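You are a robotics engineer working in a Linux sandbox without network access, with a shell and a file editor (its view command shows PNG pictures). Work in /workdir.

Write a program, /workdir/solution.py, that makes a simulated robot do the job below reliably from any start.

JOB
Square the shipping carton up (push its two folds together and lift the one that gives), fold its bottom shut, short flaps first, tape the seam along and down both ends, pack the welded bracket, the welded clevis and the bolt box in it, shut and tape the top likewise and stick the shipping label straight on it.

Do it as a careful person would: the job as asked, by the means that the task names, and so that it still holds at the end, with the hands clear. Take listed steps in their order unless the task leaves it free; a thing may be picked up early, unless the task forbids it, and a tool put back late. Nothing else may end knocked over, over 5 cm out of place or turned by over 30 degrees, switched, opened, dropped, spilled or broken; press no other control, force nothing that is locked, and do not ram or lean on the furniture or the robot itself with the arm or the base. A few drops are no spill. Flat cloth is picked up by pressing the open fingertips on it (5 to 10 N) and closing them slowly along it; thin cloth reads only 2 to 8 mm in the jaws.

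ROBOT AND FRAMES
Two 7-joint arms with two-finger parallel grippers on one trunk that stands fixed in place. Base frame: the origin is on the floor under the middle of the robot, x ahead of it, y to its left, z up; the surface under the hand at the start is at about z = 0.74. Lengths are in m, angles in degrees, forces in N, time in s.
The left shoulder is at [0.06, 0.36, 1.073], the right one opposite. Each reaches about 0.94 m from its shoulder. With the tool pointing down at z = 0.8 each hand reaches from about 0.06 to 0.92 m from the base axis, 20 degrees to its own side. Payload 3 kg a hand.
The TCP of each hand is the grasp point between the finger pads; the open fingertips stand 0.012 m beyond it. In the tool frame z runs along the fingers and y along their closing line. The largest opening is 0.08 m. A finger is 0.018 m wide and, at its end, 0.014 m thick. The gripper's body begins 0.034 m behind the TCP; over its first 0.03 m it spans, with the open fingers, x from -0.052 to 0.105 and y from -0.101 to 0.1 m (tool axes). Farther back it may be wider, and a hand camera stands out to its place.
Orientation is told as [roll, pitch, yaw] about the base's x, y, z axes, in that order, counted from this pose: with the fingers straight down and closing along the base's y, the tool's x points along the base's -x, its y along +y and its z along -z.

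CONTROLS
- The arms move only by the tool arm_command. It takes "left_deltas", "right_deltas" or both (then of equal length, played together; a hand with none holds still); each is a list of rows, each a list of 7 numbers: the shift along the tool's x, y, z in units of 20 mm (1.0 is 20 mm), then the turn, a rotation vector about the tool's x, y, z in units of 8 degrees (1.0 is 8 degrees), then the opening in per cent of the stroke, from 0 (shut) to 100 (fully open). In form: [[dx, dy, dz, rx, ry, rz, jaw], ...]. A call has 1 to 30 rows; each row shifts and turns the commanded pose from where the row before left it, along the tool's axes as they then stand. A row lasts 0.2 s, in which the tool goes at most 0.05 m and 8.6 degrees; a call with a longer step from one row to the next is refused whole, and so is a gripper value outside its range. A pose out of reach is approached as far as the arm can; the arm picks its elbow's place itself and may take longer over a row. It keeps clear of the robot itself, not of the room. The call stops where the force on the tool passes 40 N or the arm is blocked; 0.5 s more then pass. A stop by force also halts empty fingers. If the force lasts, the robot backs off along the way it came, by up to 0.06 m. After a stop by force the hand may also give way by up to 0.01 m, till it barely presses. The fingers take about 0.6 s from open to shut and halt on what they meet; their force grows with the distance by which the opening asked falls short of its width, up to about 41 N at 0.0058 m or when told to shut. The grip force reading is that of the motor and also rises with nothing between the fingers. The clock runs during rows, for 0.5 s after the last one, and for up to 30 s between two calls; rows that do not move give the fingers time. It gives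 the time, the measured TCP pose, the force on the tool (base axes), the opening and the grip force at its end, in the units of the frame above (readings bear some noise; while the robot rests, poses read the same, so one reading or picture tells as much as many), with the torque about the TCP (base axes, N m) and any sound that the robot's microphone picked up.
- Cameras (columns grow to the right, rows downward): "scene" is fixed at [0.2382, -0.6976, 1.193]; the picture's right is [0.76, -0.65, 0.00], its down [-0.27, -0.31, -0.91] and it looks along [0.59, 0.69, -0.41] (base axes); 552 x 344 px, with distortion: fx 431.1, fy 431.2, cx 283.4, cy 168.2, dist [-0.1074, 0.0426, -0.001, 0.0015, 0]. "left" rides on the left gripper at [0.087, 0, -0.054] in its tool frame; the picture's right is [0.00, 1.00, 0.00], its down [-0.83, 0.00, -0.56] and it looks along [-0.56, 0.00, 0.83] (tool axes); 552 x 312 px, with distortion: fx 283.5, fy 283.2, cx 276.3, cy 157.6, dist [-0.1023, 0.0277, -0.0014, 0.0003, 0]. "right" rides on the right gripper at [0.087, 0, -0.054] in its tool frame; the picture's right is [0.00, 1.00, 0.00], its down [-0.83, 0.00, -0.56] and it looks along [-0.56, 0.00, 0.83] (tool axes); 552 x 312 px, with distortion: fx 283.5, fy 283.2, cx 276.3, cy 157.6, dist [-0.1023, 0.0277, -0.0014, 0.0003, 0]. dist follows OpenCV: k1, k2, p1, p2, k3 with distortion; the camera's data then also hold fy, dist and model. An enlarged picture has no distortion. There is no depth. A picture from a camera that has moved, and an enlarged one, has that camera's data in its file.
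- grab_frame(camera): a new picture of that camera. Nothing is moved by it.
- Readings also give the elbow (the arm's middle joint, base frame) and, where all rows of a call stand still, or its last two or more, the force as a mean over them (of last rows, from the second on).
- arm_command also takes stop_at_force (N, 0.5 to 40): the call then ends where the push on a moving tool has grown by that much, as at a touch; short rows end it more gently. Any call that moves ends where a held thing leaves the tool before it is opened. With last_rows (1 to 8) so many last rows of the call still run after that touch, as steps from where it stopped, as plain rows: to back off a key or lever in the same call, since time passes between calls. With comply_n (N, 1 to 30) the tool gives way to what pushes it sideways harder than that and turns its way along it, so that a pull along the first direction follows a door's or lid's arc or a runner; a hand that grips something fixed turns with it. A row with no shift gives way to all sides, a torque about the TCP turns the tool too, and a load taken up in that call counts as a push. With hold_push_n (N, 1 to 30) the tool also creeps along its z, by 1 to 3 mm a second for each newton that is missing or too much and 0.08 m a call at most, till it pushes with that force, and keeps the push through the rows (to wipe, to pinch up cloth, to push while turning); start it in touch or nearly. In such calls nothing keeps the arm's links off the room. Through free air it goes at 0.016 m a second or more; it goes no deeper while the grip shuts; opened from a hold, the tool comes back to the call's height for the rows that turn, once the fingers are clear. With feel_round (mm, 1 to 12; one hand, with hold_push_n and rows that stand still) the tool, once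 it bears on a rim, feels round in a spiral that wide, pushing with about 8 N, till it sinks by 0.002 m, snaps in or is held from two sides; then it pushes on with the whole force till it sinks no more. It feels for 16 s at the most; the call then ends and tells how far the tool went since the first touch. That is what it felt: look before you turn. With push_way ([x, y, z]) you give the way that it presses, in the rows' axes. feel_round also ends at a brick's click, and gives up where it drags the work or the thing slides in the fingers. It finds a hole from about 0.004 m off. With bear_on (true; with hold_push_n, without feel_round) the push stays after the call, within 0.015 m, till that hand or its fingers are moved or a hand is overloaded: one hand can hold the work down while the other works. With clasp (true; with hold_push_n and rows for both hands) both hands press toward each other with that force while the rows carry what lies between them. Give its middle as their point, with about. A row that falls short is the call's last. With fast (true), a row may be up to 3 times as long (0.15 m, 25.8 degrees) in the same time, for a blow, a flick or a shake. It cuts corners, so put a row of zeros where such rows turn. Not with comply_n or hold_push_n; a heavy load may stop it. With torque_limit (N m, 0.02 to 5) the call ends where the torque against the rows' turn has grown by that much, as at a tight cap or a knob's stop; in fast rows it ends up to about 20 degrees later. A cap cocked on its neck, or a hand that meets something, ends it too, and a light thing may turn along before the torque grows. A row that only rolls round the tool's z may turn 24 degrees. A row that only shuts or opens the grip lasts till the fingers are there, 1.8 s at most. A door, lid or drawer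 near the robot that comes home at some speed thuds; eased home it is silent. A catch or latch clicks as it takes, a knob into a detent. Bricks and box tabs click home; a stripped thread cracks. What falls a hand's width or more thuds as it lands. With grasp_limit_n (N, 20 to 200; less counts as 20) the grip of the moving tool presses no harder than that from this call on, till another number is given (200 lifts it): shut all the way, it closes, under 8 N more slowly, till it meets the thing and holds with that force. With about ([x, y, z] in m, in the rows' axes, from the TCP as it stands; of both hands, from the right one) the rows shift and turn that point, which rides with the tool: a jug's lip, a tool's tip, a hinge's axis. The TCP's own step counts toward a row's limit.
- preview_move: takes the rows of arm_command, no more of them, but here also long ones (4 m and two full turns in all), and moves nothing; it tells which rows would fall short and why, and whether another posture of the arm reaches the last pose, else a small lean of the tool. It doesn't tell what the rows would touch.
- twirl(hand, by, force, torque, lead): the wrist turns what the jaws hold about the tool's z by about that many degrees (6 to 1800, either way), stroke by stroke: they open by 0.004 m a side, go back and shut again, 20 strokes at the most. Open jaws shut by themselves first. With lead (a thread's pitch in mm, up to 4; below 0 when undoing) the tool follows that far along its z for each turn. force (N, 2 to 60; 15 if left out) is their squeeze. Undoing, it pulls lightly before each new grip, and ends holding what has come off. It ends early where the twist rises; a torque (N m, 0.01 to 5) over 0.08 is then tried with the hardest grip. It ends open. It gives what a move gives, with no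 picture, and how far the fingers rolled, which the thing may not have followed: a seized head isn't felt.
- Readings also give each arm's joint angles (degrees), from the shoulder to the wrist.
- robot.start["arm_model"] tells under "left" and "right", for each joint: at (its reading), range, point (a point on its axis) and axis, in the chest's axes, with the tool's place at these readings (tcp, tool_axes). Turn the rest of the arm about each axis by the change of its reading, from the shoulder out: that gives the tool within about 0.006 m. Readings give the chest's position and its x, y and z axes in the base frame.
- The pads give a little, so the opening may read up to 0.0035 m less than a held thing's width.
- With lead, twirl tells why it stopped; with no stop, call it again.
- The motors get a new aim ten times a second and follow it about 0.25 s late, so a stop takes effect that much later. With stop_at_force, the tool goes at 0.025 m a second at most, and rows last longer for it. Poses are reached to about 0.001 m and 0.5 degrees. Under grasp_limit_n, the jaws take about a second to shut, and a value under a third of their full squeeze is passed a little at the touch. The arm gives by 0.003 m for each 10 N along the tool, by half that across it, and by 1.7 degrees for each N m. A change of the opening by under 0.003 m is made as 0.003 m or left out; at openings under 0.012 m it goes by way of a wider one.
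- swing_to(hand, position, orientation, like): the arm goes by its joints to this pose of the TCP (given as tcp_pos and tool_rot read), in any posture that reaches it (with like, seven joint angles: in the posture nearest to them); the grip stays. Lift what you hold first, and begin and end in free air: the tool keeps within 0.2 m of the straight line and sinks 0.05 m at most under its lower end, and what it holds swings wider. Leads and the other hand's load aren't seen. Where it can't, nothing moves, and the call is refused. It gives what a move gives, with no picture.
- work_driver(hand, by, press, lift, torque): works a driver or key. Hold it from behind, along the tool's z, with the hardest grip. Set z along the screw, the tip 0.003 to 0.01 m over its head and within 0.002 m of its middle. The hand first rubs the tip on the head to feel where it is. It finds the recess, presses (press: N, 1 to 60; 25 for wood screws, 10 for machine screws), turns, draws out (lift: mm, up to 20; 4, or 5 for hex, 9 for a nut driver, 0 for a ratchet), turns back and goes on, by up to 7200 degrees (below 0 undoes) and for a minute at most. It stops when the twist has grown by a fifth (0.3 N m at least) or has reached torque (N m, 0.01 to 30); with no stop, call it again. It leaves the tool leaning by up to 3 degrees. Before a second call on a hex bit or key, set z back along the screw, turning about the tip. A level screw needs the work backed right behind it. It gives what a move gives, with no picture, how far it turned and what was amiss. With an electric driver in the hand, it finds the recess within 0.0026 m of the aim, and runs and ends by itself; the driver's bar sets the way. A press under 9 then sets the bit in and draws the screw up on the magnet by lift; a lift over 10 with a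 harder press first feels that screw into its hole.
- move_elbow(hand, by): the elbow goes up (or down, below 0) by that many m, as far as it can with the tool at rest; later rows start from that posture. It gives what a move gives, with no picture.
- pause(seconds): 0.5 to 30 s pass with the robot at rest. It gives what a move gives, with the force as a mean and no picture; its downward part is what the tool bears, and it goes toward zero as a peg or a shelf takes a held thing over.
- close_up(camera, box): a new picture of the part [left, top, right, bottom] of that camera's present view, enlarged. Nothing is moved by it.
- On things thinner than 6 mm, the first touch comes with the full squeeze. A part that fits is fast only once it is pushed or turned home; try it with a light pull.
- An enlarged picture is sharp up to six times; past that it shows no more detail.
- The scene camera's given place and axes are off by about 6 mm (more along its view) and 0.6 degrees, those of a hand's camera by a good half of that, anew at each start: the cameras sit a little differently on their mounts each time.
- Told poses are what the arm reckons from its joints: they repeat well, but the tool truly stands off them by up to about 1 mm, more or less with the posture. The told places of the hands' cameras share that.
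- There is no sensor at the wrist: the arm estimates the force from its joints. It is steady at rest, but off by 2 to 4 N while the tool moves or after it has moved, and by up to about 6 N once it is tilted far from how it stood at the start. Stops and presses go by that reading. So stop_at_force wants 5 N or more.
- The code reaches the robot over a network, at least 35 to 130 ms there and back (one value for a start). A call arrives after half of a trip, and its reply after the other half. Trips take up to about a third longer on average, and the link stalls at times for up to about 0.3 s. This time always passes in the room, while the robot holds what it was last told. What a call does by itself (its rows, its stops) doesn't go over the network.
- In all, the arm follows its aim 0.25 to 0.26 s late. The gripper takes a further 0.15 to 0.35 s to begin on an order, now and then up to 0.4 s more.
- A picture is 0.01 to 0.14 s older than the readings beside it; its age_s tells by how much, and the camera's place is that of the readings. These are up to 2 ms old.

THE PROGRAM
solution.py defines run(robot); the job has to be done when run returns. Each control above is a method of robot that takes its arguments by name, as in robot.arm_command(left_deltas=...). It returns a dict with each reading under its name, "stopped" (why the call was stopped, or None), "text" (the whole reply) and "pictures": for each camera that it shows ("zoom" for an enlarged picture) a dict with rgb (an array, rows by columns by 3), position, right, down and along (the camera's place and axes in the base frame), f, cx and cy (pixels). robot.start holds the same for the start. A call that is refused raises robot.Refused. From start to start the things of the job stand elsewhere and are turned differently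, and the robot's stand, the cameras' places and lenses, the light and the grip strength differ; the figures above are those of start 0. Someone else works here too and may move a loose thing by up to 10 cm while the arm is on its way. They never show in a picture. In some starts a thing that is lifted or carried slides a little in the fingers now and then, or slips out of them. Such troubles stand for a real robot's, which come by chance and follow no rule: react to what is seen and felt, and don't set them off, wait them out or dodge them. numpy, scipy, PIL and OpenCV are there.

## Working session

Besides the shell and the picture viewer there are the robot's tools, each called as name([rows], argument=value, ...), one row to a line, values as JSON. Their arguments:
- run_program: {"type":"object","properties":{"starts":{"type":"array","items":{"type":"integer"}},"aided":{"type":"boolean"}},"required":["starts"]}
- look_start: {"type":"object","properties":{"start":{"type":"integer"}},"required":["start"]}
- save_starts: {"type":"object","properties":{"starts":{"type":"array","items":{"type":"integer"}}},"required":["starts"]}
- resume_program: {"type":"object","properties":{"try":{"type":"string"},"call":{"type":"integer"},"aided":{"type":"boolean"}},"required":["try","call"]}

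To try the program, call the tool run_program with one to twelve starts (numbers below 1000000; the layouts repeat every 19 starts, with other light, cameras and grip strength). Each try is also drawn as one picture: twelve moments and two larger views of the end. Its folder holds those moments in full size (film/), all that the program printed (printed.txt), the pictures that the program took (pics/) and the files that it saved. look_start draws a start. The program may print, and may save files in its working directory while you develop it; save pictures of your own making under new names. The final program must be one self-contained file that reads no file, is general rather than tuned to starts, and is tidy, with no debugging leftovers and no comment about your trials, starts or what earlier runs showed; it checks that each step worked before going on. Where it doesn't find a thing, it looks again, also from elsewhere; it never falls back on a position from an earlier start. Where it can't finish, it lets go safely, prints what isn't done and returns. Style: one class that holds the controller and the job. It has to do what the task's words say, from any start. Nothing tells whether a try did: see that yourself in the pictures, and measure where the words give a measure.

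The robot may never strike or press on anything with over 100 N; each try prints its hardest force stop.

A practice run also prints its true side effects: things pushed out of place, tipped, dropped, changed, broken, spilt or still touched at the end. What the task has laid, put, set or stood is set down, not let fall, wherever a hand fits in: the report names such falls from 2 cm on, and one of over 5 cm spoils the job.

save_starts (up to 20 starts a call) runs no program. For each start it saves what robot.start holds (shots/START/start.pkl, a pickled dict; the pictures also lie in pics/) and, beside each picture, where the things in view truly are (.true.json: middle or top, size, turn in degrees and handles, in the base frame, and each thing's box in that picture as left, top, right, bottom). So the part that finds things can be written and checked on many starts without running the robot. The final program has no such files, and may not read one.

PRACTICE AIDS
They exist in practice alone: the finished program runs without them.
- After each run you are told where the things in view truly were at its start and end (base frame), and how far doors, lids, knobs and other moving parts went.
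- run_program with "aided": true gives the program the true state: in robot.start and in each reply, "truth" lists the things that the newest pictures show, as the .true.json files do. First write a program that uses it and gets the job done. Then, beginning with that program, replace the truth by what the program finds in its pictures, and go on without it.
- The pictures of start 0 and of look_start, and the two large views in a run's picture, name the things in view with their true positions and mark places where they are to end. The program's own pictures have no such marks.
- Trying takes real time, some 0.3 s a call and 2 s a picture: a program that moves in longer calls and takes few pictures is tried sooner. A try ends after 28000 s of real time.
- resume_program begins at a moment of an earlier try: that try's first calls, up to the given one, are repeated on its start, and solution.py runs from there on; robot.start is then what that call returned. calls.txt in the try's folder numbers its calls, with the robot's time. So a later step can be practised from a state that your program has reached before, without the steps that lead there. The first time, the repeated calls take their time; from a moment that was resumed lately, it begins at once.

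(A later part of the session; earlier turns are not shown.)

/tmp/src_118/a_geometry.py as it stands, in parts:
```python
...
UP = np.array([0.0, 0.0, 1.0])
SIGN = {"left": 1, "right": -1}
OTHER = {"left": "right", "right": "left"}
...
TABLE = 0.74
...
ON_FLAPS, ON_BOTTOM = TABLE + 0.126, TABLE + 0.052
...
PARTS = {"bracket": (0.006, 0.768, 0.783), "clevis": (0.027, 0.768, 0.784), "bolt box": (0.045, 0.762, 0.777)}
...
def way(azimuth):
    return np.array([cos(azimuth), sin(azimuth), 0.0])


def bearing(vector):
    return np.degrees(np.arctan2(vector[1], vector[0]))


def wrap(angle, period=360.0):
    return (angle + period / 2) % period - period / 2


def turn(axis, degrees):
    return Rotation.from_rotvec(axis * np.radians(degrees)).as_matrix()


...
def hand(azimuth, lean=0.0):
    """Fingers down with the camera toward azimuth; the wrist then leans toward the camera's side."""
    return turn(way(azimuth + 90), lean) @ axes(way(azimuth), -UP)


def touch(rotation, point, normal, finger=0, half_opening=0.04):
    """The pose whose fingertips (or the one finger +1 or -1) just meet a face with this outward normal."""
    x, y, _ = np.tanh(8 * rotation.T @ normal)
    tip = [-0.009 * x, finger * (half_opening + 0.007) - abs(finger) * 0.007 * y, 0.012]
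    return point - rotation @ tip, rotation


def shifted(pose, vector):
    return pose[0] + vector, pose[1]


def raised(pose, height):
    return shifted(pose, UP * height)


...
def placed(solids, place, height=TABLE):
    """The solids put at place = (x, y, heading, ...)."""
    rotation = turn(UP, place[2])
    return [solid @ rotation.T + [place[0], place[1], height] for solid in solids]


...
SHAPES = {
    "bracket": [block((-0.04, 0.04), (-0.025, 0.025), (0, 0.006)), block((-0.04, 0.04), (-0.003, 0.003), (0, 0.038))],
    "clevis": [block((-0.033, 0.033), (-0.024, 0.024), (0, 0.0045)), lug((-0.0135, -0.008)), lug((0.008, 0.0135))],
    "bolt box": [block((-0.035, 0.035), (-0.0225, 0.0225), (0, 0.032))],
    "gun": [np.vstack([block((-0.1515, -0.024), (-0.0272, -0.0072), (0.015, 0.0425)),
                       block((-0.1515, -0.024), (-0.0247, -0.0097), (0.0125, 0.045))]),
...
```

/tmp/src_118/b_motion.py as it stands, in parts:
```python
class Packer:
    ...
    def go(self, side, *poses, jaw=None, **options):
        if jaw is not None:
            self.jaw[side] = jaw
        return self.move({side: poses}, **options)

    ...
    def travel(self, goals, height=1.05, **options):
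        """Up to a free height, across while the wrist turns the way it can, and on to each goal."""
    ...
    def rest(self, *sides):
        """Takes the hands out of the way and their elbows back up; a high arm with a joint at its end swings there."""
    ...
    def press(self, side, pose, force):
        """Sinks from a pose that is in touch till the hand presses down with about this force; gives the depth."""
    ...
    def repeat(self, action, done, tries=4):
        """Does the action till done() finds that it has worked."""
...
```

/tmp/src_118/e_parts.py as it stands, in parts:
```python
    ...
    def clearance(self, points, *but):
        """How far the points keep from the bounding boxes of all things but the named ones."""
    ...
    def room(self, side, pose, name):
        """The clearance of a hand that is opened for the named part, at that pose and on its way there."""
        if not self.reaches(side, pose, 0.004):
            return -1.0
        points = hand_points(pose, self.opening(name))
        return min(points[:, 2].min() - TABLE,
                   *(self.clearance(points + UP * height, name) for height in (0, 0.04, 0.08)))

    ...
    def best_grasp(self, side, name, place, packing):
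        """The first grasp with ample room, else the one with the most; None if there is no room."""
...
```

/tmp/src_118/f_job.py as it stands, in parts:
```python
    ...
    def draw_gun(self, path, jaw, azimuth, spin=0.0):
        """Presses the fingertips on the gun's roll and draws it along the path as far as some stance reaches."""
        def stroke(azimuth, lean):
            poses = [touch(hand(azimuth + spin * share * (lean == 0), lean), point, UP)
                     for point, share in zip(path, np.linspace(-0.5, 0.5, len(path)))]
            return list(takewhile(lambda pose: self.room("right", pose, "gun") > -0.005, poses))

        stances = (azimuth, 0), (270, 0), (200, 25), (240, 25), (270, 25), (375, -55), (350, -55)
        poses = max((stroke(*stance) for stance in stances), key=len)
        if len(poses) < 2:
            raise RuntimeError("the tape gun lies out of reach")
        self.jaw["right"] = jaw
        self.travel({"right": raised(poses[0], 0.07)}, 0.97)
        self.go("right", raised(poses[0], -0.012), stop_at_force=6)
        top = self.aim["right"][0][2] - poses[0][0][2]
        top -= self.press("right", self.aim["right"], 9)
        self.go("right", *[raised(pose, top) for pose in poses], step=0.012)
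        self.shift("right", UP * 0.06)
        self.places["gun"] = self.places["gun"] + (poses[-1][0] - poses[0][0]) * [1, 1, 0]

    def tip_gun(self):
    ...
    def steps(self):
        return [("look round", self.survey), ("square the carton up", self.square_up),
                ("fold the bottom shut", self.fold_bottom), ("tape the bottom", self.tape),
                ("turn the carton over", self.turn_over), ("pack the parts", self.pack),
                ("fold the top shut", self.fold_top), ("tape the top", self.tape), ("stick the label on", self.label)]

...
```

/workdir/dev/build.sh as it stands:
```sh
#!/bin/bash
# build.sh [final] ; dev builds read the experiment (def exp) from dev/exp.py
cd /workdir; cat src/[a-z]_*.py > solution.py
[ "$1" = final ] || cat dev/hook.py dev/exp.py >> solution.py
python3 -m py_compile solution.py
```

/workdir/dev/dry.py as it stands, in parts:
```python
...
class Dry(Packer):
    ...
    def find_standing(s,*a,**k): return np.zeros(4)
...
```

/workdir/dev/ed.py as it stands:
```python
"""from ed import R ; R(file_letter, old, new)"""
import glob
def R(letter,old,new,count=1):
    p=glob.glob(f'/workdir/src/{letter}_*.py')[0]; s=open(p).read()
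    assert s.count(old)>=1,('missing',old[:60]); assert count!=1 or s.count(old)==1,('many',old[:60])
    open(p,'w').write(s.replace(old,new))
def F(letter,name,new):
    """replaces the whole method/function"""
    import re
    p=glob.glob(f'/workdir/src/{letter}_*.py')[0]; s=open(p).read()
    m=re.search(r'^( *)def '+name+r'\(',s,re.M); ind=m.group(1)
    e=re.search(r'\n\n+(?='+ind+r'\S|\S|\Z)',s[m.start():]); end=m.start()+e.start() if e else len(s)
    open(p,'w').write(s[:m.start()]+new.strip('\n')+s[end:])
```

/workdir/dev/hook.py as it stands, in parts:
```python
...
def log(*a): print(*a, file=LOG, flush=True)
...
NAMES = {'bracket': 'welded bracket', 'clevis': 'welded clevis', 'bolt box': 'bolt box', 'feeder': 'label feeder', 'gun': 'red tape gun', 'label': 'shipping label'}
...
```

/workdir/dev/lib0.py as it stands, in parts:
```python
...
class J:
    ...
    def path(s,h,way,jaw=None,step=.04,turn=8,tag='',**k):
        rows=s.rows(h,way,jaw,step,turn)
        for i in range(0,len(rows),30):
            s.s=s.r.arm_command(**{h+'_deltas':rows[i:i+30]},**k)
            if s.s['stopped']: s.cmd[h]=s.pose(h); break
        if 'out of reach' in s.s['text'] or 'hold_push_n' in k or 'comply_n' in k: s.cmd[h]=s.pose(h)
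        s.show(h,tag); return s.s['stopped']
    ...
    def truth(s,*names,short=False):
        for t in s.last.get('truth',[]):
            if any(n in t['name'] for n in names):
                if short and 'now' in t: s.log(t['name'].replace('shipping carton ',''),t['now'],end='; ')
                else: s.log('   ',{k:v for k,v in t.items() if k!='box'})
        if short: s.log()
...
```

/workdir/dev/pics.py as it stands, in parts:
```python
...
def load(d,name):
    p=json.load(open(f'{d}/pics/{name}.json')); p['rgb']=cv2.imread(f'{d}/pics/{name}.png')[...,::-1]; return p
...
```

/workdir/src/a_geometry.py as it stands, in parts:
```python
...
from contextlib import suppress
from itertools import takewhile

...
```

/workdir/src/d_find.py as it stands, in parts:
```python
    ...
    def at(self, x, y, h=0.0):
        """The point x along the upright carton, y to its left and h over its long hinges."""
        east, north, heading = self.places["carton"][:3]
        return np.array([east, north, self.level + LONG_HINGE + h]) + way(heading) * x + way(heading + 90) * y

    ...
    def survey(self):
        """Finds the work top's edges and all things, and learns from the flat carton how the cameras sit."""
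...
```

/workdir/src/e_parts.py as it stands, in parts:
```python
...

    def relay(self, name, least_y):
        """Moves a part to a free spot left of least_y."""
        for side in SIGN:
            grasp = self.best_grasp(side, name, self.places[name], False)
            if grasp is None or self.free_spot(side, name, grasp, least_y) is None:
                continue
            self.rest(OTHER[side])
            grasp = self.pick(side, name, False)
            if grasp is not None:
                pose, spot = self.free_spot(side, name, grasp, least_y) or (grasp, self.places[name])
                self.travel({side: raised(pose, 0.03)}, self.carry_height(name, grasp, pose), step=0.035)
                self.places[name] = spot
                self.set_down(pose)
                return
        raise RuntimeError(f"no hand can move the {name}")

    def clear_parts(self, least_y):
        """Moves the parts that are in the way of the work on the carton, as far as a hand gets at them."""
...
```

```bash
cd /workdir/dev; python3 - <<'EOF'
from ed import *
R('f','lambda: self.find_standing((58, 0), (0, 0))[::2].min() > 40','lambda: self.find_standing((58, 0), (0, 0))[::2].min() > 25')
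R('f','self.find_standing((60, -75), (0, -75))[::2].min() > 40','self.find_standing((60, -75), (0, -75))[::2].min() > 25')
EOF
sed -n 70,80p dry.py; cat > mc.py <<'EOF'
"""parts shifted by up to 10 cm at the moments they are picked: how often no hand gets at them"""
import sys,pickle,os,copy; sys.path.insert(0,'/workdir/dev')
from dry import *
class Rec(Dry):
    def find(s,name,side): return s.places[name]
    def pick(s,side,name,p):
        s.rec.append((s.n,name,copy.deepcopy(s.places),s.level,s.front_edge,s.left_edge,s.midway,p)); return super().pick(side,name,p)
def record(n):
    j=Rec(n); j.rec=[]
    for nm,st in j.steps()[1:6]:
        if nm.startswith('tape'): continue
        st()
    return j.rec
def cases():
    rng=np.random.default_rng(0); out=[]; j=Rec(0)
    for n in range(19):
        for r in record(n):
            _,name,places,j.level,j.front_edge,j.left_edge,j.midway,p=r
            for k in range(6):
                for _ in range(50):
                    pl=places[name]+[*(way(rng.uniform(0,360))*rng.uniform(.04,.1))[:2],rng.normal(0,15)]; j.places=places
                    P=np.vstack(placed(SHAPES[name],pl)); P=np.vstack([P,(P+np.roll(P,2,0))/2,(P+np.roll(P,4,0))/2]); 
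                    C=P.copy(); C[:,2]=np.minimum(C[:,2],.76)
                    loc=(P-[*places['carton'][:2],0])@turn(UP,places['carton'][2])
                    okc=j.clearance(C,name,'carton')>.008 and (j.clearance(C,name)>.008 if j.level is None else np.maximum(abs(loc[:,0])-.116,abs(loc[:,1])-.081).min()>.01)
                    if okc and pl[0]>j.front_edge+.03 and pl[1]<j.left_edge-.03: out.append((*r[:2],{**places,name:pl},*r[3:])); break
    return out
if __name__=='__main__':
    if not os.path.exists('/tmp/mc.pkl') or 'new' in sys.argv: pickle.dump(cases(),open('/tmp/mc.pkl','wb'))
    C=pickle.load(open('/tmp/mc.pkl','rb'))
    def one(c):
        j=Rec(0); n,name,j.places,j.level,j.front_edge,j.left_edge,j.midway,p=copy.deepcopy(c); pl=j.places[name]
        if j.level==ON_BOTTOM and j.best_grasp('right',name,pl,True): return None
        if any(j.best_grasp(s,name,pl,False) for s in SIGN): return None
        loc=np.array([*(pl[:2]-j.places['carton'][:2]),0])@turn(UP,j.places['carton'][2])
        d=hasattr(j,'way_out') and j.way_out(name) is not None
        return f"{n} {name} {'pack' if j.level else 'flat'} at {pl.round(3)} local {loc[:2].round(3)} drag {d}"
    from multiprocessing import Pool
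    R=[r for r in Pool(2).map(one,C) if r]
    print('\n'.join(R[::max(1,len(R)//25)])); print(len(R),'no grasp of',len(C),'; pack',sum('pack' in r for r in R),'of',sum(c[3] is not None for c in C),'; drag',sum('True' in r for r in R))
EOF
time python3 mc.py
```

```text
    with Pool(2) as p:
        for l in p.imap(one,[int(a) for a in sys.argv[1:]] or range(19)): print(l)Traceback (most recent call last):
  File "/workdir/dev/mc.py", line 29, in <module>
    if not os.path.exists('/tmp/mc.pkl') or 'new' in sys.argv: pickle.dump(cases(),open('/tmp/mc.pkl','wb'))
                                                                           ~~~~~^^
  File "/workdir/dev/mc.py", line 17, in cases
    for r in record(n):
             ~~~~~~^^^
  File "/workdir/dev/mc.py", line 12, in record
    st()
    ~~^^
  File "<string>", line 1081, in fold_bottom
  File "<string>", line 384, in repeat
RuntimeError: it has no effect

real	0m7.433s
user	0m7.169s
sys	0m0.277s
```

```bash
cd /workdir/dev; python3 - <<'EOF'
s=open('mc.py').read()
s=s.replace("    def find(s,name,side)","    def repeat(s,a,d,t=0):\n        try: a()\n        except RuntimeError as e: print(s.n,e)\n    def find(s,name,side)")
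open('mc.py','w').write(s)
EOF
time python3 mc.py
```

```text
0 bracket flat at [7.53000e-01 9.30000e-02 1.08404e+02] local [-0.243  0.023] drag False
2 bracket flat at [ 7.3500e-01 -1.8000e-02  6.3264e+01] local [-0.335 -0.095] drag False
4 bolt box flat at [6.2700e-01 4.9000e-02 9.9394e+01] local [-0.307 -0.002] drag False
6 bolt box pack at [ 0.873  0.167 80.002] local [0.14  0.461] drag False
9 bracket flat at [7.3100e-01 6.0000e-03 6.6247e+01] local [-0.306  0.001] drag False
9 bracket pack at [ 0.618 -0.024 -2.688] local [-0.086  0.236] drag False
10 bolt box pack at [ 0.876  0.144 24.64 ] local [0.149 0.422] drag False
10 bolt box pack at [ 0.906  0.161 29.617] local [0.176 0.444] drag False
10 bolt box pack at [ 0.88   0.196 26.663] local [0.145 0.475] drag False
10 bolt box pack at [ 0.859  0.151 47.546] local [0.131 0.427] drag False
12 bolt box flat at [ 0.81   0.084 28.878] local [-0.384  0.03 ] drag False
12 bolt box flat at [ 7.9900e-01 -9.0000e-03  5.1495e+01] local [-0.291  0.019] drag False
12 bolt box flat at [ 7.9300e-01 -7.0000e-03  5.5598e+01] local [-0.293  0.013] drag False
17 clevis pack at [ 0.688 -0.033  1.115] local [-0.015  0.237] drag False
17 clevis pack at [ 0.735 -0.04  -3.053] local [0.033 0.237] drag False
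17 clevis pack at [ 0.71  -0.05   8.642] local [0.009 0.223] drag False
18 bolt box flat at [ 7.21000e-01 -9.80000e-02  1.10073e+02] local [-0.252 -0.009] drag False
17 no grasp of 702 ; pack 9 of 528 ; drag 0
real	2m53.723s
user	3m57.654s
sys	0m1.191s
```

```bash
cd /workdir/dev; python3 - <<'EOF'
from ed import *
R('a','from itertools import takewhile','from itertools import product, takewhile')
R('e','''    def relay(self, name, least_y):
        """Moves a part to a free spot left of least_y."""''','''    def draw(self, side, name, poses, jaw):
        """Presses the fingertips on a thing's top at the first pose and draws it along the others."""
        self.rest(OTHER[side])
        self.jaw[side] = jaw
        self.travel({side: raised(poses[0], 0.07)}, 0.98)
        self.go(side, raised(poses[0], -0.012), stop_at_force=6)
        top = self.aim[side][0][2] - poses[0][0][2]
        top -= self.press(side, self.aim[side], 9)
        self.go(side, *[raised(pose, top) for pose in poses], step=0.012)
        self.shift(side, UP * 0.06)
        self.places[name] = self.places[name] + (poses[-1][0] - poses[0][0]) * [1, 1, 0]

    def way_out(self, name):
        """The hand and the poses that draw a hemmed-in part past all things to where it can be gripped."""
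        def space(shift):
            return self.clearance(np.vstack(placed(SHAPES[name], place + shift)), name)

        place = self.places[name]
        top = np.array([*place[:2], TABLE + 0.036])
        shifts = [way(azimuth) * length for length in (0.05, 0.1) for azimuth in range(0, 360, 30)]
        for shift in sorted(shifts, key=space, reverse=True):
            goal = place + shift
            if not (self.front_edge + 0.045 < goal[0] < 0.86 and goal[1] < self.left_edge - 0.04
                    and min(space(shift * share) for share in (0.25, 0.5, 0.75, 1)) > min(0.004, space(0) - 0.001)
                    and any(self.best_grasp(side, name, goal, False) for side in SIGN)):
                continue
            for lean, side, azimuth in product((0, 25, 45), SIGN, range(0, 360, 15)):
                poses = [touch(hand(azimuth, lean), top + shift * share, UP) for share in (0, 0.5, 1)]
                if all(self.room(side, pose, name) > 0.005 for pose in poses):
                    return side, poses
        raise RuntimeError(f"no hand can move the {name}")

    def relay(self, name, least_y):
        """Moves a part to a free spot left of least_y; where no hand has room for that, draws it into the open."""''')
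R('e','''                return
        raise RuntimeError(f"no hand can move the {name}")
''','''                return
        side, poses = self.way_out(name)
        self.draw(side, name, poses, 0)
''')
R('f','''        self.jaw["right"] = jaw
        self.travel({"right": raised(poses[0], 0.07)}, 0.97)
        self.go("right", raised(poses[0], -0.012), stop_at_force=6)
        top = self.aim["right"][0][2] - poses[0][0][2]
        top -= self.press("right", self.aim["right"], 9)
        self.go("right", *[raised(pose, top) for pose in poses], step=0.012)
        self.shift("right", UP * 0.06)
        self.places["gun"] = self.places["gun"] + (poses[-1][0] - poses[0][0]) * [1, 1, 0]
''','''        self.draw("right", "gun", poses, jaw)
''')
s=open('mc.py').read()
s=s.replace("        d=hasattr(j,'way_out') and j.way_out(name) is not None\n","""        try: s,P=j.way_out(name); d=f"True {s} {(P[-1][0]-P[0][0]).round(2)} az {bearing(P[0][1][:,0]):.0f} lean {np.degrees(np.arccos(-P[0][1][2,2])):.0f}"
        except RuntimeError: d=False
""").replace("    def one(c):","""    np.set_printoptions(suppress=True)
    if 'near' in sys.argv:
        rng=np.random.default_rng(1); D=[]
        for c in [c for c in C if c[3]][::12]:
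            j=Rec(0); j.places=c[2]; j.level=c[3]; n=c[1]
            pl=np.array([*j.at(rng.uniform(-.11,.08),rng.uniform(.16,.22))[:2],rng.uniform(0,180)])
            if j.clearance(np.vstack(placed(SHAPES[n],pl)),n,'carton')>.008: D.append((*c[:2],{**c[2],n:pl},*c[3:]))
        C=D
    def one(c):""")
open('mc.py','w').write(s)
EOF
grep -n "self.rest\|def restore_gun" ../src/f_job.py | head -30; time python3 mc.py; time python3 mc.py near
```

```text
23:            self.rest("left")
142:        self.rest("left")
204:        self.rest("left", "right")
331:    def restore_gun(self):
454:        self.rest("left")
474:            self.restore_gun()
491:                self.restore_gun()
504:        self.rest("left", "right")
525:        self.rest("left")
570:            self.rest("left")
588:        self.rest("left")
649:        self.rest("left")
671:        self.rest("right")
693:        self.rest("left", "right")
0 bracket flat at [  0.753   0.093 108.404] local [-0.243  0.023] drag True left [-0.04  0.02  0.  ] az 30 lean 0
2 bracket flat at [ 0.735 -0.018 63.264] local [-0.335 -0.095] drag True left [-0.05  0.09  0.  ] az 0 lean 0
4 bolt box flat at [ 0.627  0.049 99.394] local [-0.307 -0.002] drag True left [-0.04 -0.03  0.  ] az 0 lean 0
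6 bolt box pack at [ 0.873  0.167 80.002] local [0.14  0.461] drag True left [-0.05  0.09  0.  ] az 135 lean 25
9 bracket flat at [ 0.731  0.006 66.247] local [-0.306  0.001] drag True left [-0.1  0.   0. ] az 0 lean 0
9 bracket pack at [ 0.618 -0.024 -2.688] local [-0.086  0.236] drag True left [-0.04  0.02  0.  ] az 45 lean 0
10 bolt box pack at [ 0.876  0.144 24.64 ] local [0.149 0.422] drag False
10 bolt box pack at [ 0.906  0.161 29.617] local [0.176 0.444] drag False
10 bolt box pack at [ 0.88   0.196 26.663] local [0.145 0.475] drag True left [-0.05  0.09  0.  ] az 135 lean 25
10 bolt box pack at [ 0.859  0.151 47.546] local [0.131 0.427] drag True left [0.  0.1 0. ] az 120 lean 25
12 bolt box flat at [ 0.81   0.084 28.878] local [-0.384  0.03 ] drag True left [0.03 0.04 0.  ] az 105 lean 25
12 bolt box flat at [ 0.799 -0.009 51.495] local [-0.291  0.019] drag False
12 bolt box flat at [ 0.793 -0.007 55.598] local [-0.293  0.013] drag True left [-0.03  0.04  0.  ] az 180 lean 25
17 clevis pack at [ 0.688 -0.033  1.115] local [-0.015  0.237] drag True left [-0.05  0.09  0.  ] az 45 lean 0
17 clevis pack at [ 0.735 -0.04  -3.053] local [0.033 0.237] drag True left [-0.09  0.05  0.  ] az 120 lean 25
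17 clevis pack at [ 0.71  -0.05   8.642] local [0.009 0.223] drag True left [-0.05  0.09  0.  ] az 60 lean 0
18 bolt box flat at [  0.721  -0.098 110.073] local [-0.252 -0.009] drag True right [0.  0.1 0. ] az 0 lean 0
17 no grasp of 702 ; pack 9 of 528 ; drag 14
0 bracket pack at [ 0.688  0.037 25.949] local [-0.013  0.217] drag True left [-0.05  0.09  0.  ] az 60 lean 0
0 clevis pack at [ 0.764 -0.013 76.199] local [0.07  0.179] drag False
2 bracket pack at [ 0.67 -0.1  72.56] local [-0.024  0.168] drag False
2 bolt box pack at [  0.624  -0.086 135.066] local [-0.071  0.176] drag False
3 bracket pack at [  0.64   -0.059 176.533] local [-0.057  0.189] drag False
3 clevis pack at [ 0.77  -0.063 97.421] local [0.073 0.203] drag False
4 bracket pack at [  0.637  -0.081 174.587] local [-0.057  0.17 ] drag False
4 clevis pack at [  0.681  -0.09  112.228] local [-0.012  0.167] drag False
4 bolt box pack at [  0.735  -0.067 165.114] local [0.038 0.197] drag False
6 bracket pack at [  0.697  -0.096 151.179] local [0.003 0.176] drag False
6 clevis pack at [  0.683  -0.079 135.545] local [-0.013  0.191] drag False
7 bracket pack at [  0.733  -0.088 144.426] local [0.04  0.171] drag False
7 clevis pack at [  0.62   -0.078 153.941] local [-0.074  0.165] drag False
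8 clevis pack at [  0.635  -0.013 116.23 ] local [-0.058  0.16 ] drag False
8 bolt box pack at [ 0.726  0.024 50.738] local [0.027 0.21 ] drag False
9 bolt box pack at [ 0.766 -0.113 86.798] local [0.073 0.169] drag False
10 bracket pack at [  0.755  -0.078 106.11 ] local [0.06  0.185] drag False
10 bolt box pack at [  0.746  -0.049 118.864] local [0.047 0.213] drag False
11 bolt box pack at [  0.74   -0.106 148.588] local [0.048 0.164] drag False
14 clevis pack at [  0.752  -0.066 145.849] local [0.055 0.198] drag False
14 bolt box pack at [ 0.652 -0.057 35.333] local [-0.045  0.193] drag False
15 clevis pack at [ 0.773 -0.108 46.236] local [0.079 0.175] drag False
16 bracket pack at [ 0.716 -0.107 67.723] local [0.023 0.168] drag False
18 bracket pack at [ 0.606 -0.087 51.085] local [-0.089  0.172] drag False
24 no grasp of 44 ; pack 24 of 44 ; drag 1
real	1m38.550s
user	2m50.019s
sys	0m0.721s

real	5m35.339s
user	10m34.599s
sys	0m0.387s
```

```bash
cd /workdir/dev; python3 - <<'EOF'
from ed import *
F('e','way_out','''
    def way_out(self, name):
        """The hand and the poses that draw a hemmed-in part past all things to where it can be gripped."""
        def space(shift):
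            return self.clearance(np.vstack(placed(SHAPES[name], place + shift)), name)

        def open_way(shift):
            x, y, _ = place + shift
            return (self.front_edge + 0.045 < x < 0.88 and y < self.left_edge - 0.04
                    and min(space(shift * share) for share in (0.25, 0.5, 0.75, 1)) > min(0.004, space(0) - 0.001))

        place = self.places[name]
        top = np.array([*place[:2], TABLE + 0.036])
        stances = [(side, touch(hand(self.heading + azimuth, lean), top, UP))
                   for lean, side, azimuth in product((0, 25, 40), SIGN, range(0, 360, 15))]
        stances = [(side, pose) for side, pose in stances if self.room(side, pose, name) > 0.004]
        shifts = [way(azimuth) * length for length in (0.05, 0.1) for azimuth in range(0, 360, 30)]
        for shift in sorted(filter(open_way, shifts), key=space, reverse=True):
            for side, pose in stances:
                poses = [shifted(pose, shift * share) for share in (0, 0.5, 1)]
                if all(self.room(side, each, name) > 0.004 for each in poses):
                    if any(self.best_grasp(each, name, place + shift, False) for each in SIGN):
                        return side, poses
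                    break
        raise RuntimeError(f"no hand can move the {name}")
''')
EOF
time timeout 500 python3 mc.py near
```

```text
0 bracket pack at [ 0.688  0.037 25.949] local [-0.013  0.217] drag True left [-0.05  0.09  0.  ] az 67 lean 0
0 clevis pack at [ 0.764 -0.013 76.199] local [0.07  0.179] drag False
2 bracket pack at [ 0.67 -0.1  72.56] local [-0.024  0.168] drag False
2 bolt box pack at [  0.624  -0.086 135.066] local [-0.071  0.176] drag True left [0.  0.1 0. ] az 82 lean 40
3 bracket pack at [  0.64   -0.059 176.533] local [-0.057  0.189] drag True left [-0.05  0.09  0.  ] az 97 lean 40
3 clevis pack at [ 0.77  -0.063 97.421] local [0.073 0.203] drag False
4 bracket pack at [  0.637  -0.081 174.587] local [-0.057  0.17 ] drag False
4 clevis pack at [  0.681  -0.09  112.228] local [-0.012  0.167] drag False
4 bolt box pack at [  0.735  -0.067 165.114] local [0.038 0.197] drag False
6 bracket pack at [  0.697  -0.096 151.179] local [0.003 0.176] drag False
6 clevis pack at [  0.683  -0.079 135.545] local [-0.013  0.191] drag True left [-0.09  0.05  0.  ] az 67 lean 40
7 bracket pack at [  0.733  -0.088 144.426] local [0.04  0.171] drag False
7 clevis pack at [  0.62   -0.078 153.941] local [-0.074  0.165] drag False
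8 clevis pack at [  0.635  -0.013 116.23 ] local [-0.058  0.16 ] drag False
8 bolt box pack at [ 0.726  0.024 50.738] local [0.027 0.21 ] drag True left [-0.09  0.05  0.  ] az 82 lean 0
9 bolt box pack at [ 0.766 -0.113 86.798] local [0.073 0.169] drag False
10 bracket pack at [  0.755  -0.078 106.11 ] local [0.06  0.185] drag False
10 bolt box pack at [  0.746  -0.049 118.864] local [0.047 0.213] drag False
11 bolt box pack at [  0.74   -0.106 148.588] local [0.048 0.164] drag False
14 clevis pack at [  0.752  -0.066 145.849] local [0.055 0.198] drag False
14 bolt box pack at [ 0.652 -0.057 35.333] local [-0.045  0.193] drag True left [-0.05  0.09  0.  ] az 82 lean 25
15 clevis pack at [ 0.773 -0.108 46.236] local [0.079 0.175] drag False
16 bracket pack at [ 0.716 -0.107 67.723] local [0.023 0.168] drag False
18 bracket pack at [ 0.606 -0.087 51.085] local [-0.089  0.172] drag False
24 no grasp of 44 ; pack 24 of 44 ; drag 6
real	1m1.051s
user	1m53.736s
sys	0m0.298s
```

```bash
cd /workdir; cat > out/code.py <<'EOF'
j.survey()
rng=np.random.default_rng(int(abs(px.start['left_tcp_pos'][1])*1e5))
for rnd in range(2):
  for name in PARTS:
    pl=j.find(name,'left'); t0=px.truth.get(NAMES[name]); top=np.array([*pl[:2],TABLE+.036])
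    for _ in range(400):
        lean=rng.choice([0,25,40,40]); az=pl[2]+rng.choice([90,-90,60,-60,120,0,180]); sh=way(az+rng.uniform(-40,40))*.06
        P=[shifted(touch(hand(az,lean),top,UP),sh*s) for s in (0,.5,1)]; g=pl+sh
        if all(j.room('left',p,name)>.004 for p in P) and j.front_edge+.045<g[0]<.86 and g[1]<j.left_edge-.04 and j.clearance(np.vstack(placed(SHAPES[name],g)),name)>.01: break
    else: continue
    j.draw('left',name,P,0); j.find(name,'left'); t1=px.truth.get(NAMES[name])
    log('  DRAG',name,'lean',lean,'az rel',round(wrap(az-pl[2])),'asked',sh[:2].round(3),'got',(np.array(t1['centre'])-t0['centre']).round(3),'turn',wrap(t1['yaw']-t0['yaw']),'tilt',t1.get('tilt'))
EOF
echo '{"code":"/workdir/out/code.py"}' > out/cfg.json; dev/build.sh
```

```text
(no output)
```

run_program(starts=[0,5,10,100], aided=true)

```text
start 0: the program ran to its end; ended at 150 s after 70 calls; force stops 0; side effects: none; picture: runs/120_start0/film.png
truly, at the start (base frame, m): shipping carton middle [0.73, -0.075, 0.742], turned -90.0 degrees; welded bracket middle [0.712, 0.127, 0.759], turned -101.0 degrees; shipping carton inside top [0.685, -0.075, 0.818], turned -90.0 degrees; welded clevis middle [0.706, 0.284, 0.759], turned 32.0 degrees; bolt box middle [0.587, 0.106, 0.756], turned 147.0 degrees; shipping label middle [0.82, 0.14, 0.815], turned -90.0 degrees; shipping carton back bottom flap middle [0.641, -0.225, 0.751], turned to 0.0 degrees (shut 90.0, open 0.0); shipping carton right bottom flap middle [0.645, -0.26, 0.744], turned to -0.0 degrees (shut 90.0, open 0.0); shipping carton back wall middle [0.73, -0.225, 0.751], turned to 178.0 degrees (shut 90.0, open 0.0); shipping carton right wall middle [0.73, -0.26,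 0.744], turned to 2.0 degrees (shut 90.0, open 0.0); shipping carton front bottom flap middle [0.641, -0.075, 0.742], turned to 0.0 degrees (shut 90.0, open 0.0); shipping carton left bottom flap middle [0.645, -0.04, 0.748], turned to 0.0 degrees (shut 90.0, open 0.0); shipping carton back top flap middle [0.819, -0.225, 0.751], turned to 0.0 degrees (shut 90.0, open 0.0); shipping carton right top flap middle [0.815, -0.26, 0.744], turned to -0.0 degrees (shut 90.0, open 0.0); label feeder middle [0.846, 0.14, 0.777], turned -90.0 degrees; shipping carton left wall middle [0.73, -0.04, 0.748], turned to 2.0 degrees (shut 90.0, open 0.0)
truly, at the end (base frame, m): shipping carton middle [0.73, -0.075, 0.742], turned -90.0 degrees; welded bracket middle [0.748, 0.218, 0.759], turned -101.0 degrees; shipping carton inside top [0.685, -0.075, 0.818], turned -90.0 degrees; welded clevis middle [0.593, 0.26, 0.759], turned 34.0 degrees; bolt box middle [0.607, 0.139, 0.756], turned 147.0 degrees; shipping label middle [0.82, 0.14, 0.815], turned -90.0 degrees; shipping carton left bottom flap middle [0.645, -0.04, 0.748], turned to 0.0 degrees (shut 90.0, open 0.0); shipping carton front bottom flap middle [0.641, -0.075, 0.742], turned to 0.0 degrees (shut 90.0, open 0.0); shipping carton left wall middle [0.73, -0.04, 0.748], turned to 2.0 degrees (shut 90.0, open 0.0); label feeder middle [0.846, 0.14, 0.777], turned -90.0 degrees; shipping carton left top flap middle [0.815, -0.04, 0.748], turned to 0.0 degrees (shut 90.0, open 0.0); shipping carton front top flap middle [0.819, -0.075, 0.742], turned to 0.0 degrees (shut 90.0, open 0.0); red tape gun middle [0.744, -0.456, 0.769], turned 10.0 degrees; shipping carton back bottom flap middle [0.641, -0.225, 0.751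], turned to 0.0 degrees (shut 90.0, open 0.0); shipping carton right bottom flap middle [0.645, -0.26, 0.744], turned to -0.0 degrees (shut 90.0, open 0.0); shipping carton back wall middle [0.73, -0.225, 0.751], turned to 178.0 degrees (shut 90.0, open 0.0)
truly, parts that move: shipping carton back bottom flap turns from 90 (shut) to 0 (open) degrees: 0 at the start, 0 to 0 on the way, 0 at the end; shipping carton right bottom flap turns from 90 (shut) to 0 (open) degrees: -0 at the start, -0 to -0 on the way, -0 at the end; shipping carton back wall turns from 90 (shut) to 0 (open) degrees: 178 at the start, 178 to 178 on the way, 178 at the end; shipping carton right wall turns from 90 (shut) to 0 (open) degrees: 2 at the start, 2 to 2 on the way, 2 at the end; shipping carton front bottom flap turns from 90 (shut) to 0 (open) degrees: 0 at the start, 0 to 0 on the way, 0 at the end; shipping carton left bottom flap turns from 90 (shut) to 0 (open) degrees: 0 at the start, 0 to 0 on the way, 0 at the end; shipping carton back top flap turns from 90 (shut) to 0 (open) degrees: 0 at the start, 0 to 0 on the way, 0 at the end; shipping carton right top flap turns from 90 (shut) to 0 (open) degrees: -0 at the start, -0 to -0 on the way, -0 at the end

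start 5: the program ran to its end; ended at 154 s after 77 calls; force stops 0; side effects: none; picture: runs/120_start5/film.png
truly, at the start (base frame, m): shipping carton middle [0.713, -0.323, 0.742], turned -73.0 degrees; welded bracket middle [0.687, -0.113, 0.759], turned -3.0 degrees; shipping carton inside top [0.67, -0.336, 0.818], turned -73.0 degrees; welded clevis middle [0.78, 0.083, 0.759], turned 149.0 degrees; bolt box middle [0.718, -0.015, 0.756], turned 123.0 degrees; shipping label middle [0.852, -0.087, 0.815], turned -106.0 degrees; shipping carton left bottom flap middle [0.621, -0.314, 0.748], turned to 0.0 degrees (shut 90.0, open 0.0); shipping carton front bottom flap middle [0.628, -0.349, 0.742], turned to 0.0 degrees (shut 90.0, open 0.0); shipping carton left wall middle [0.702, -0.29, 0.748], turned to 2.0 degrees (shut 90.0, open 0.0); shipping carton back bottom flap middle [0.671, -0.493, 0.751], turned to 0.0 degrees (shut 90.0, open 0.0); shipping carton right bottom flap middle [0.685, -0.525, 0.744], turned to -0.0 degrees (shut 90.0, open 0.0); shipping carton left top flap middle [0.783, -0.265, 0.748], turned to 0.0 degrees (shut 90.0, open 0.0)
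truly, at the end (base frame, m): shipping carton middle [0.713, -0.323, 0.742], turned -73.0 degrees; welded bracket middle [0.596, -0.054, 0.759], turned -3.0 degrees; shipping carton inside top [0.67, -0.336, 0.818], turned -73.0 degrees; welded clevis middle [0.737, 0.127, 0.759], turned 144.0 degrees; bolt box middle [0.699, 0.067, 0.756], turned 122.0 degrees; shipping label middle [0.852, -0.087, 0.815], turned -106.0 degrees; label feeder middle [0.876, -0.094, 0.777], turned -106.0 degrees; shipping carton back bottom flap middle [0.671, -0.493, 0.751], turned to 0.0 degrees (shut 90.0, open 0.0); shipping carton right bottom flap middle [0.685, -0.525, 0.744], turned to -0.0 degrees (shut 90.0, open 0.0); shipping carton front bottom flap middle [0.628, -0.349, 0.742], turned to 0.0 degrees (shut 90.0, open 0.0); shipping carton left bottom flap middle [0.621, -0.314, 0.748], turned to 0.0 degrees (shut 90.0, open 0.0); shipping carton left top flap middle [0.783, -0.265, 0.748], turned to 0.0 degrees (shut 90.0, open 0.0); shipping carton left wall middle [0.702, -0.29, 0.748], turned to 2.0 degrees (shut 90.0, open 0.0); shipping carton back wall middle [0.756, -0.467, 0.751], turned to 178.0 degrees (shut 90.0, open 0.0); shipping carton right wall middle [0.767, -0.5, 0.744], turned to 2.0 degrees (shut 90.0, open 0.0); shipping carton front top flap middle [0.797, -0.297, 0.742], turned to 0.0 degrees (shut 90.0, open 0.0)
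truly, parts that move: shipping carton left bottom flap turns from 90 (shut) to 0 (open) degrees: 0 at the start, 0 to 0 on the way, 0 at the end; shipping carton front bottom flap turns from 90 (shut) to 0 (open) degrees: 0 at the start, 0 to 0 on the way, 0 at the end; shipping carton left wall turns from 90 (shut) to 0 (open) degrees: 2 at the start, 2 to 2 on the way, 2 at the end; shipping carton back bottom flap turns from 90 (shut) to 0 (open) degrees: 0 at the start, 0 to 0 on the way, 0 at the end; shipping carton right bottom flap turns from 90 (shut) to 0 (open) degrees: -0 at the start, -0 to -0 on the way, -0 at the end; shipping carton left top flap turns from 90 (shut) to 0 (open) degrees: 0 at the start, 0 to 0 on the way, 0 at the end; shipping carton back wall turns from 90 (shut) to 0 (open) degrees: 178 at the start, 178 to 178 on the way, 178 at the end; shipping carton right wall turns from 90 (shut) to 0 (open) degrees: 2 at the start, 2 to 2 on the way, 2 at the end

start 10: the program ran to its end; ended at 143 s after 67 calls; force stops 1, the hardest at 40 N; side effects: none; picture: runs/120_start10/film.png
truly, at the start (base frame, m): shipping carton middle [0.767, -0.165, 0.742], turned -101.0 degrees; welded bracket middle [0.672, 0.054, 0.759], turned 148.0 degrees; shipping carton inside top [0.723, -0.156, 0.818], turned -101.0 degrees; welded clevis middle [0.577, 0.12, 0.759], turned -111.0 degrees; bolt box middle [0.811, 0.175, 0.756], turned 39.0 degrees; shipping label middle [0.82, 0.04, 0.815], turned -90.0 degrees; shipping carton back bottom flap middle [0.651, -0.295, 0.751], turned to 0.0 degrees (shut 90.0, open 0.0); shipping carton right bottom flap middle [0.648, -0.33, 0.744], turned to -0.0 degrees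 (shut 90.0, open 0.0); shipping carton back wall middle [0.738, -0.312, 0.751], turned to 178.0 degrees (shut 90.0, open 0.0); shipping carton right wall middle [0.731, -0.346, 0.744], turned to 2.0 degrees (shut 90.0, open 0.0); shipping carton front bottom flap middle [0.68, -0.148, 0.742], turned to 0.0 degrees (shut 90.0, open 0.0); label feeder middle [0.846, 0.04, 0.777], turned -90.0 degrees; shipping carton left bottom flap middle [0.69, -0.114, 0.748], turned to 0.0 degrees (shut 90.0, open 0.0); shipping carton back top flap middle [0.825, -0.329, 0.751], turned to 0.0 degrees (shut 90.0, open 0.0); shipping carton right top flap middle [0.815, -0.363, 0.744], turned to -0.0 degrees (shut 90.0, open 0.0); shipping carton left wall middle [0.774, -0.13, 0.748], turned to 2.0 degrees (shut 90.0, open 0.0)
truly, at the end (base frame, m): welded bracket middle [0.717, 0.156, 0.759], turned 148.0 degrees; shipping carton inside top [0.723, -0.156, 0.818], turned -101.0 degrees; welded clevis middle [0.643, 0.18, 0.759], turned -111.0 degrees; bolt box middle [0.788, 0.258, 0.756], turned 39.0 degrees; shipping label middle [0.82, 0.04, 0.815], turned -90.0 degrees; label feeder middle [0.846, 0.04, 0.777], turned -90.0 degrees; box file middle [1.14, 0.33, 0.92], turned -90.0 degrees; shipping carton right bottom flap middle [0.648, -0.33, 0.744], turned to -0.0 degrees (shut 90.0, open 0.0); red tape gun middle [0.744, -0.556, 0.769], turned 10.0 degrees; shipping carton back bottom flap middle [0.651, -0.295, 0.751], turned to 0.0 degrees (shut 90.0, open 0.0); shipping carton left bottom flap middle [0.69, -0.114, 0.748], turned to 0.0 degrees (shut 90.0, open 0.0); shipping carton right wall middle [0.731, -0.346, 0.744], turned to 2.0 degrees (shut 90.0, open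 0.0); shipping carton left wall middle [0.774, -0.13, 0.748], turned to 2.0 degrees (shut 90.0, open 0.0); shipping carton back wall middle [0.738, -0.312, 0.751], turned to 178.0 degrees (shut 90.0, open 0.0)
truly, parts that move: shipping carton back bottom flap turns from 90 (shut) to 0 (open) degrees: 0 at the start, 0 to 0 on the way, 0 at the end; shipping carton right bottom flap turns from 90 (shut) to 0 (open) degrees: -0 at the start, -0 to -0 on the way, -0 at the end; shipping carton back wall turns from 90 (shut) to 0 (open) degrees: 178 at the start, 178 to 178 on the way, 178 at the end; shipping carton right wall turns from 90 (shut) to 0 (open) degrees: 2 at the start, 2 to 2 on the way, 2 at the end; shipping carton front bottom flap turns from 90 (shut) to 0 (open) degrees: 0 at the start, 0 to 0 on the way, 0 at the end; shipping carton left bottom flap turns from 90 (shut) to 0 (open) degrees: 0 at the start, 0 to 0 on the way, 0 at the end; shipping carton back top flap turns from 90 (shut) to 0 (open) degrees: 0 at the start, 0 to 0 on the way, 0 at the end; shipping carton right top flap turns from 90 (shut) to 0 (open) degrees: -0 at the start, -0 to -0 on the way, -0 at the end

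start 100: the program ran to its end; ended at 118 s after 65 calls; force stops 0; side effects: none; picture: runs/120_start100/film.png
truly, at the start (base frame, m): shipping carton middle [0.713, -0.323, 0.742], turned -73.0 degrees; welded bracket middle [0.687, -0.113, 0.759], turned -3.0 degrees; shipping carton inside top [0.67, -0.336, 0.818], turned -73.0 degrees; welded clevis middle [0.78, 0.083, 0.759], turned 149.0 degrees; bolt box middle [0.718, -0.015, 0.756], turned 123.0 degrees; shipping label middle [0.852, -0.087, 0.815], turned -106.0 degrees; shipping carton left bottom flap middle [0.621, -0.314, 0.748], turned to 0.0 degrees (shut 90.0, open 0.0); shipping carton front bottom flap middle [0.628, -0.349, 0.742], turned to 0.0 degrees (shut 90.0, open 0.0); shipping carton left wall middle [0.702, -0.289, 0.748], turned to 2.0 degrees (shut 90.0, open 0.0); shipping carton back bottom flap middle [0.672, -0.492, 0.751], turned to 0.0 degrees (shut 90.0, open 0.0); shipping carton right bottom flap middle [0.686, -0.525, 0.744], turned to -0.0 degrees (shut 90.0, open 0.0); shipping carton back wall middle [0.757, -0.466, 0.751], turned to 178.0 degrees (shut 90.0, open 0.0); shipping carton left top flap middle [0.784, -0.264, 0.748], turned to 0.0 degrees (shut 90.0, open 0.0)
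truly, at the end (base frame, m): shipping carton middle [0.713, -0.323, 0.742], turned -73.0 degrees; welded bracket middle [0.597, -0.105, 0.759], turned 0.0 degrees; shipping carton inside top [0.67, -0.336, 0.818], turned -73.0 degrees; welded clevis middle [0.672, 0.105, 0.759], turned 149.0 degrees; bolt box middle [0.618, -0.015, 0.756], turned 123.0 degrees; shipping label middle [0.852, -0.087, 0.815], turned -106.0 degrees; label feeder middle [0.877, -0.094, 0.777], turned -106.0 degrees; shipping carton left wall middle [0.702, -0.289, 0.748], turned to 2.0 degrees (shut 90.0, open 0.0); shipping carton left bottom flap middle [0.621, -0.314, 0.748], turned to 0.0 degrees (shut 90.0, open 0.0); shipping carton left top flap middle [0.784, -0.264, 0.748], turned to 0.0 degrees (shut 90.0, open 0.0); shipping carton back bottom flap middle [0.672, -0.492, 0.751], turned to 0.0 degrees (shut 90.0, open 0.0); shipping carton right bottom flap middle [0.686, -0.525, 0.744], turned to -0.0 degrees (shut 90.0, open 0.0); shipping carton front bottom flap middle [0.628, -0.349, 0.742], turned to 0.0 degrees (shut 90.0, open 0.0); shipping carton front top flap middle [0.798, -0.297, 0.742], turned to 0.0 degrees (shut 90.0, open 0.0); shipping carton back wall middle [0.757, -0.466, 0.751], turned to 178.0 degrees (shut 90.0, open 0.0); red tape gun middle [0.749, -0.703, 0.769], turned 33.0 degrees
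truly, parts that move: shipping carton left bottom flap turns from 90 (shut) to 0 (open) degrees: 0 at the start, 0 to 0 on the way, 0 at the end; shipping carton front bottom flap turns from 90 (shut) to 0 (open) degrees: 0 at the start, 0 to 0 on the way, 0 at the end; shipping carton left wall turns from 90 (shut) to 0 (open) degrees: 2 at the start, 2 to 2 on the way, 2 at the end; shipping carton back bottom flap turns from 90 (shut) to 0 (open) degrees: 0 at the start, 0 to 0 on the way, 0 at the end; shipping carton right bottom flap turns from 90 (shut) to 0 (open) degrees: -0 at the start, -0 to -0 on the way, -0 at the end; shipping carton back wall turns from 90 (shut) to 0 (open) degrees: 178 at the start, 178 to 178 on the way, 178 at the end; shipping carton left top flap turns from 90 (shut) to 0 (open) degrees: 0 at the start, 0 to 0 on the way, 0 at the end; shipping carton front top flap turns from 90 (shut) to 0 (open) degrees: 0 at the start, 0 to 0 on the way, 0 at the end
```

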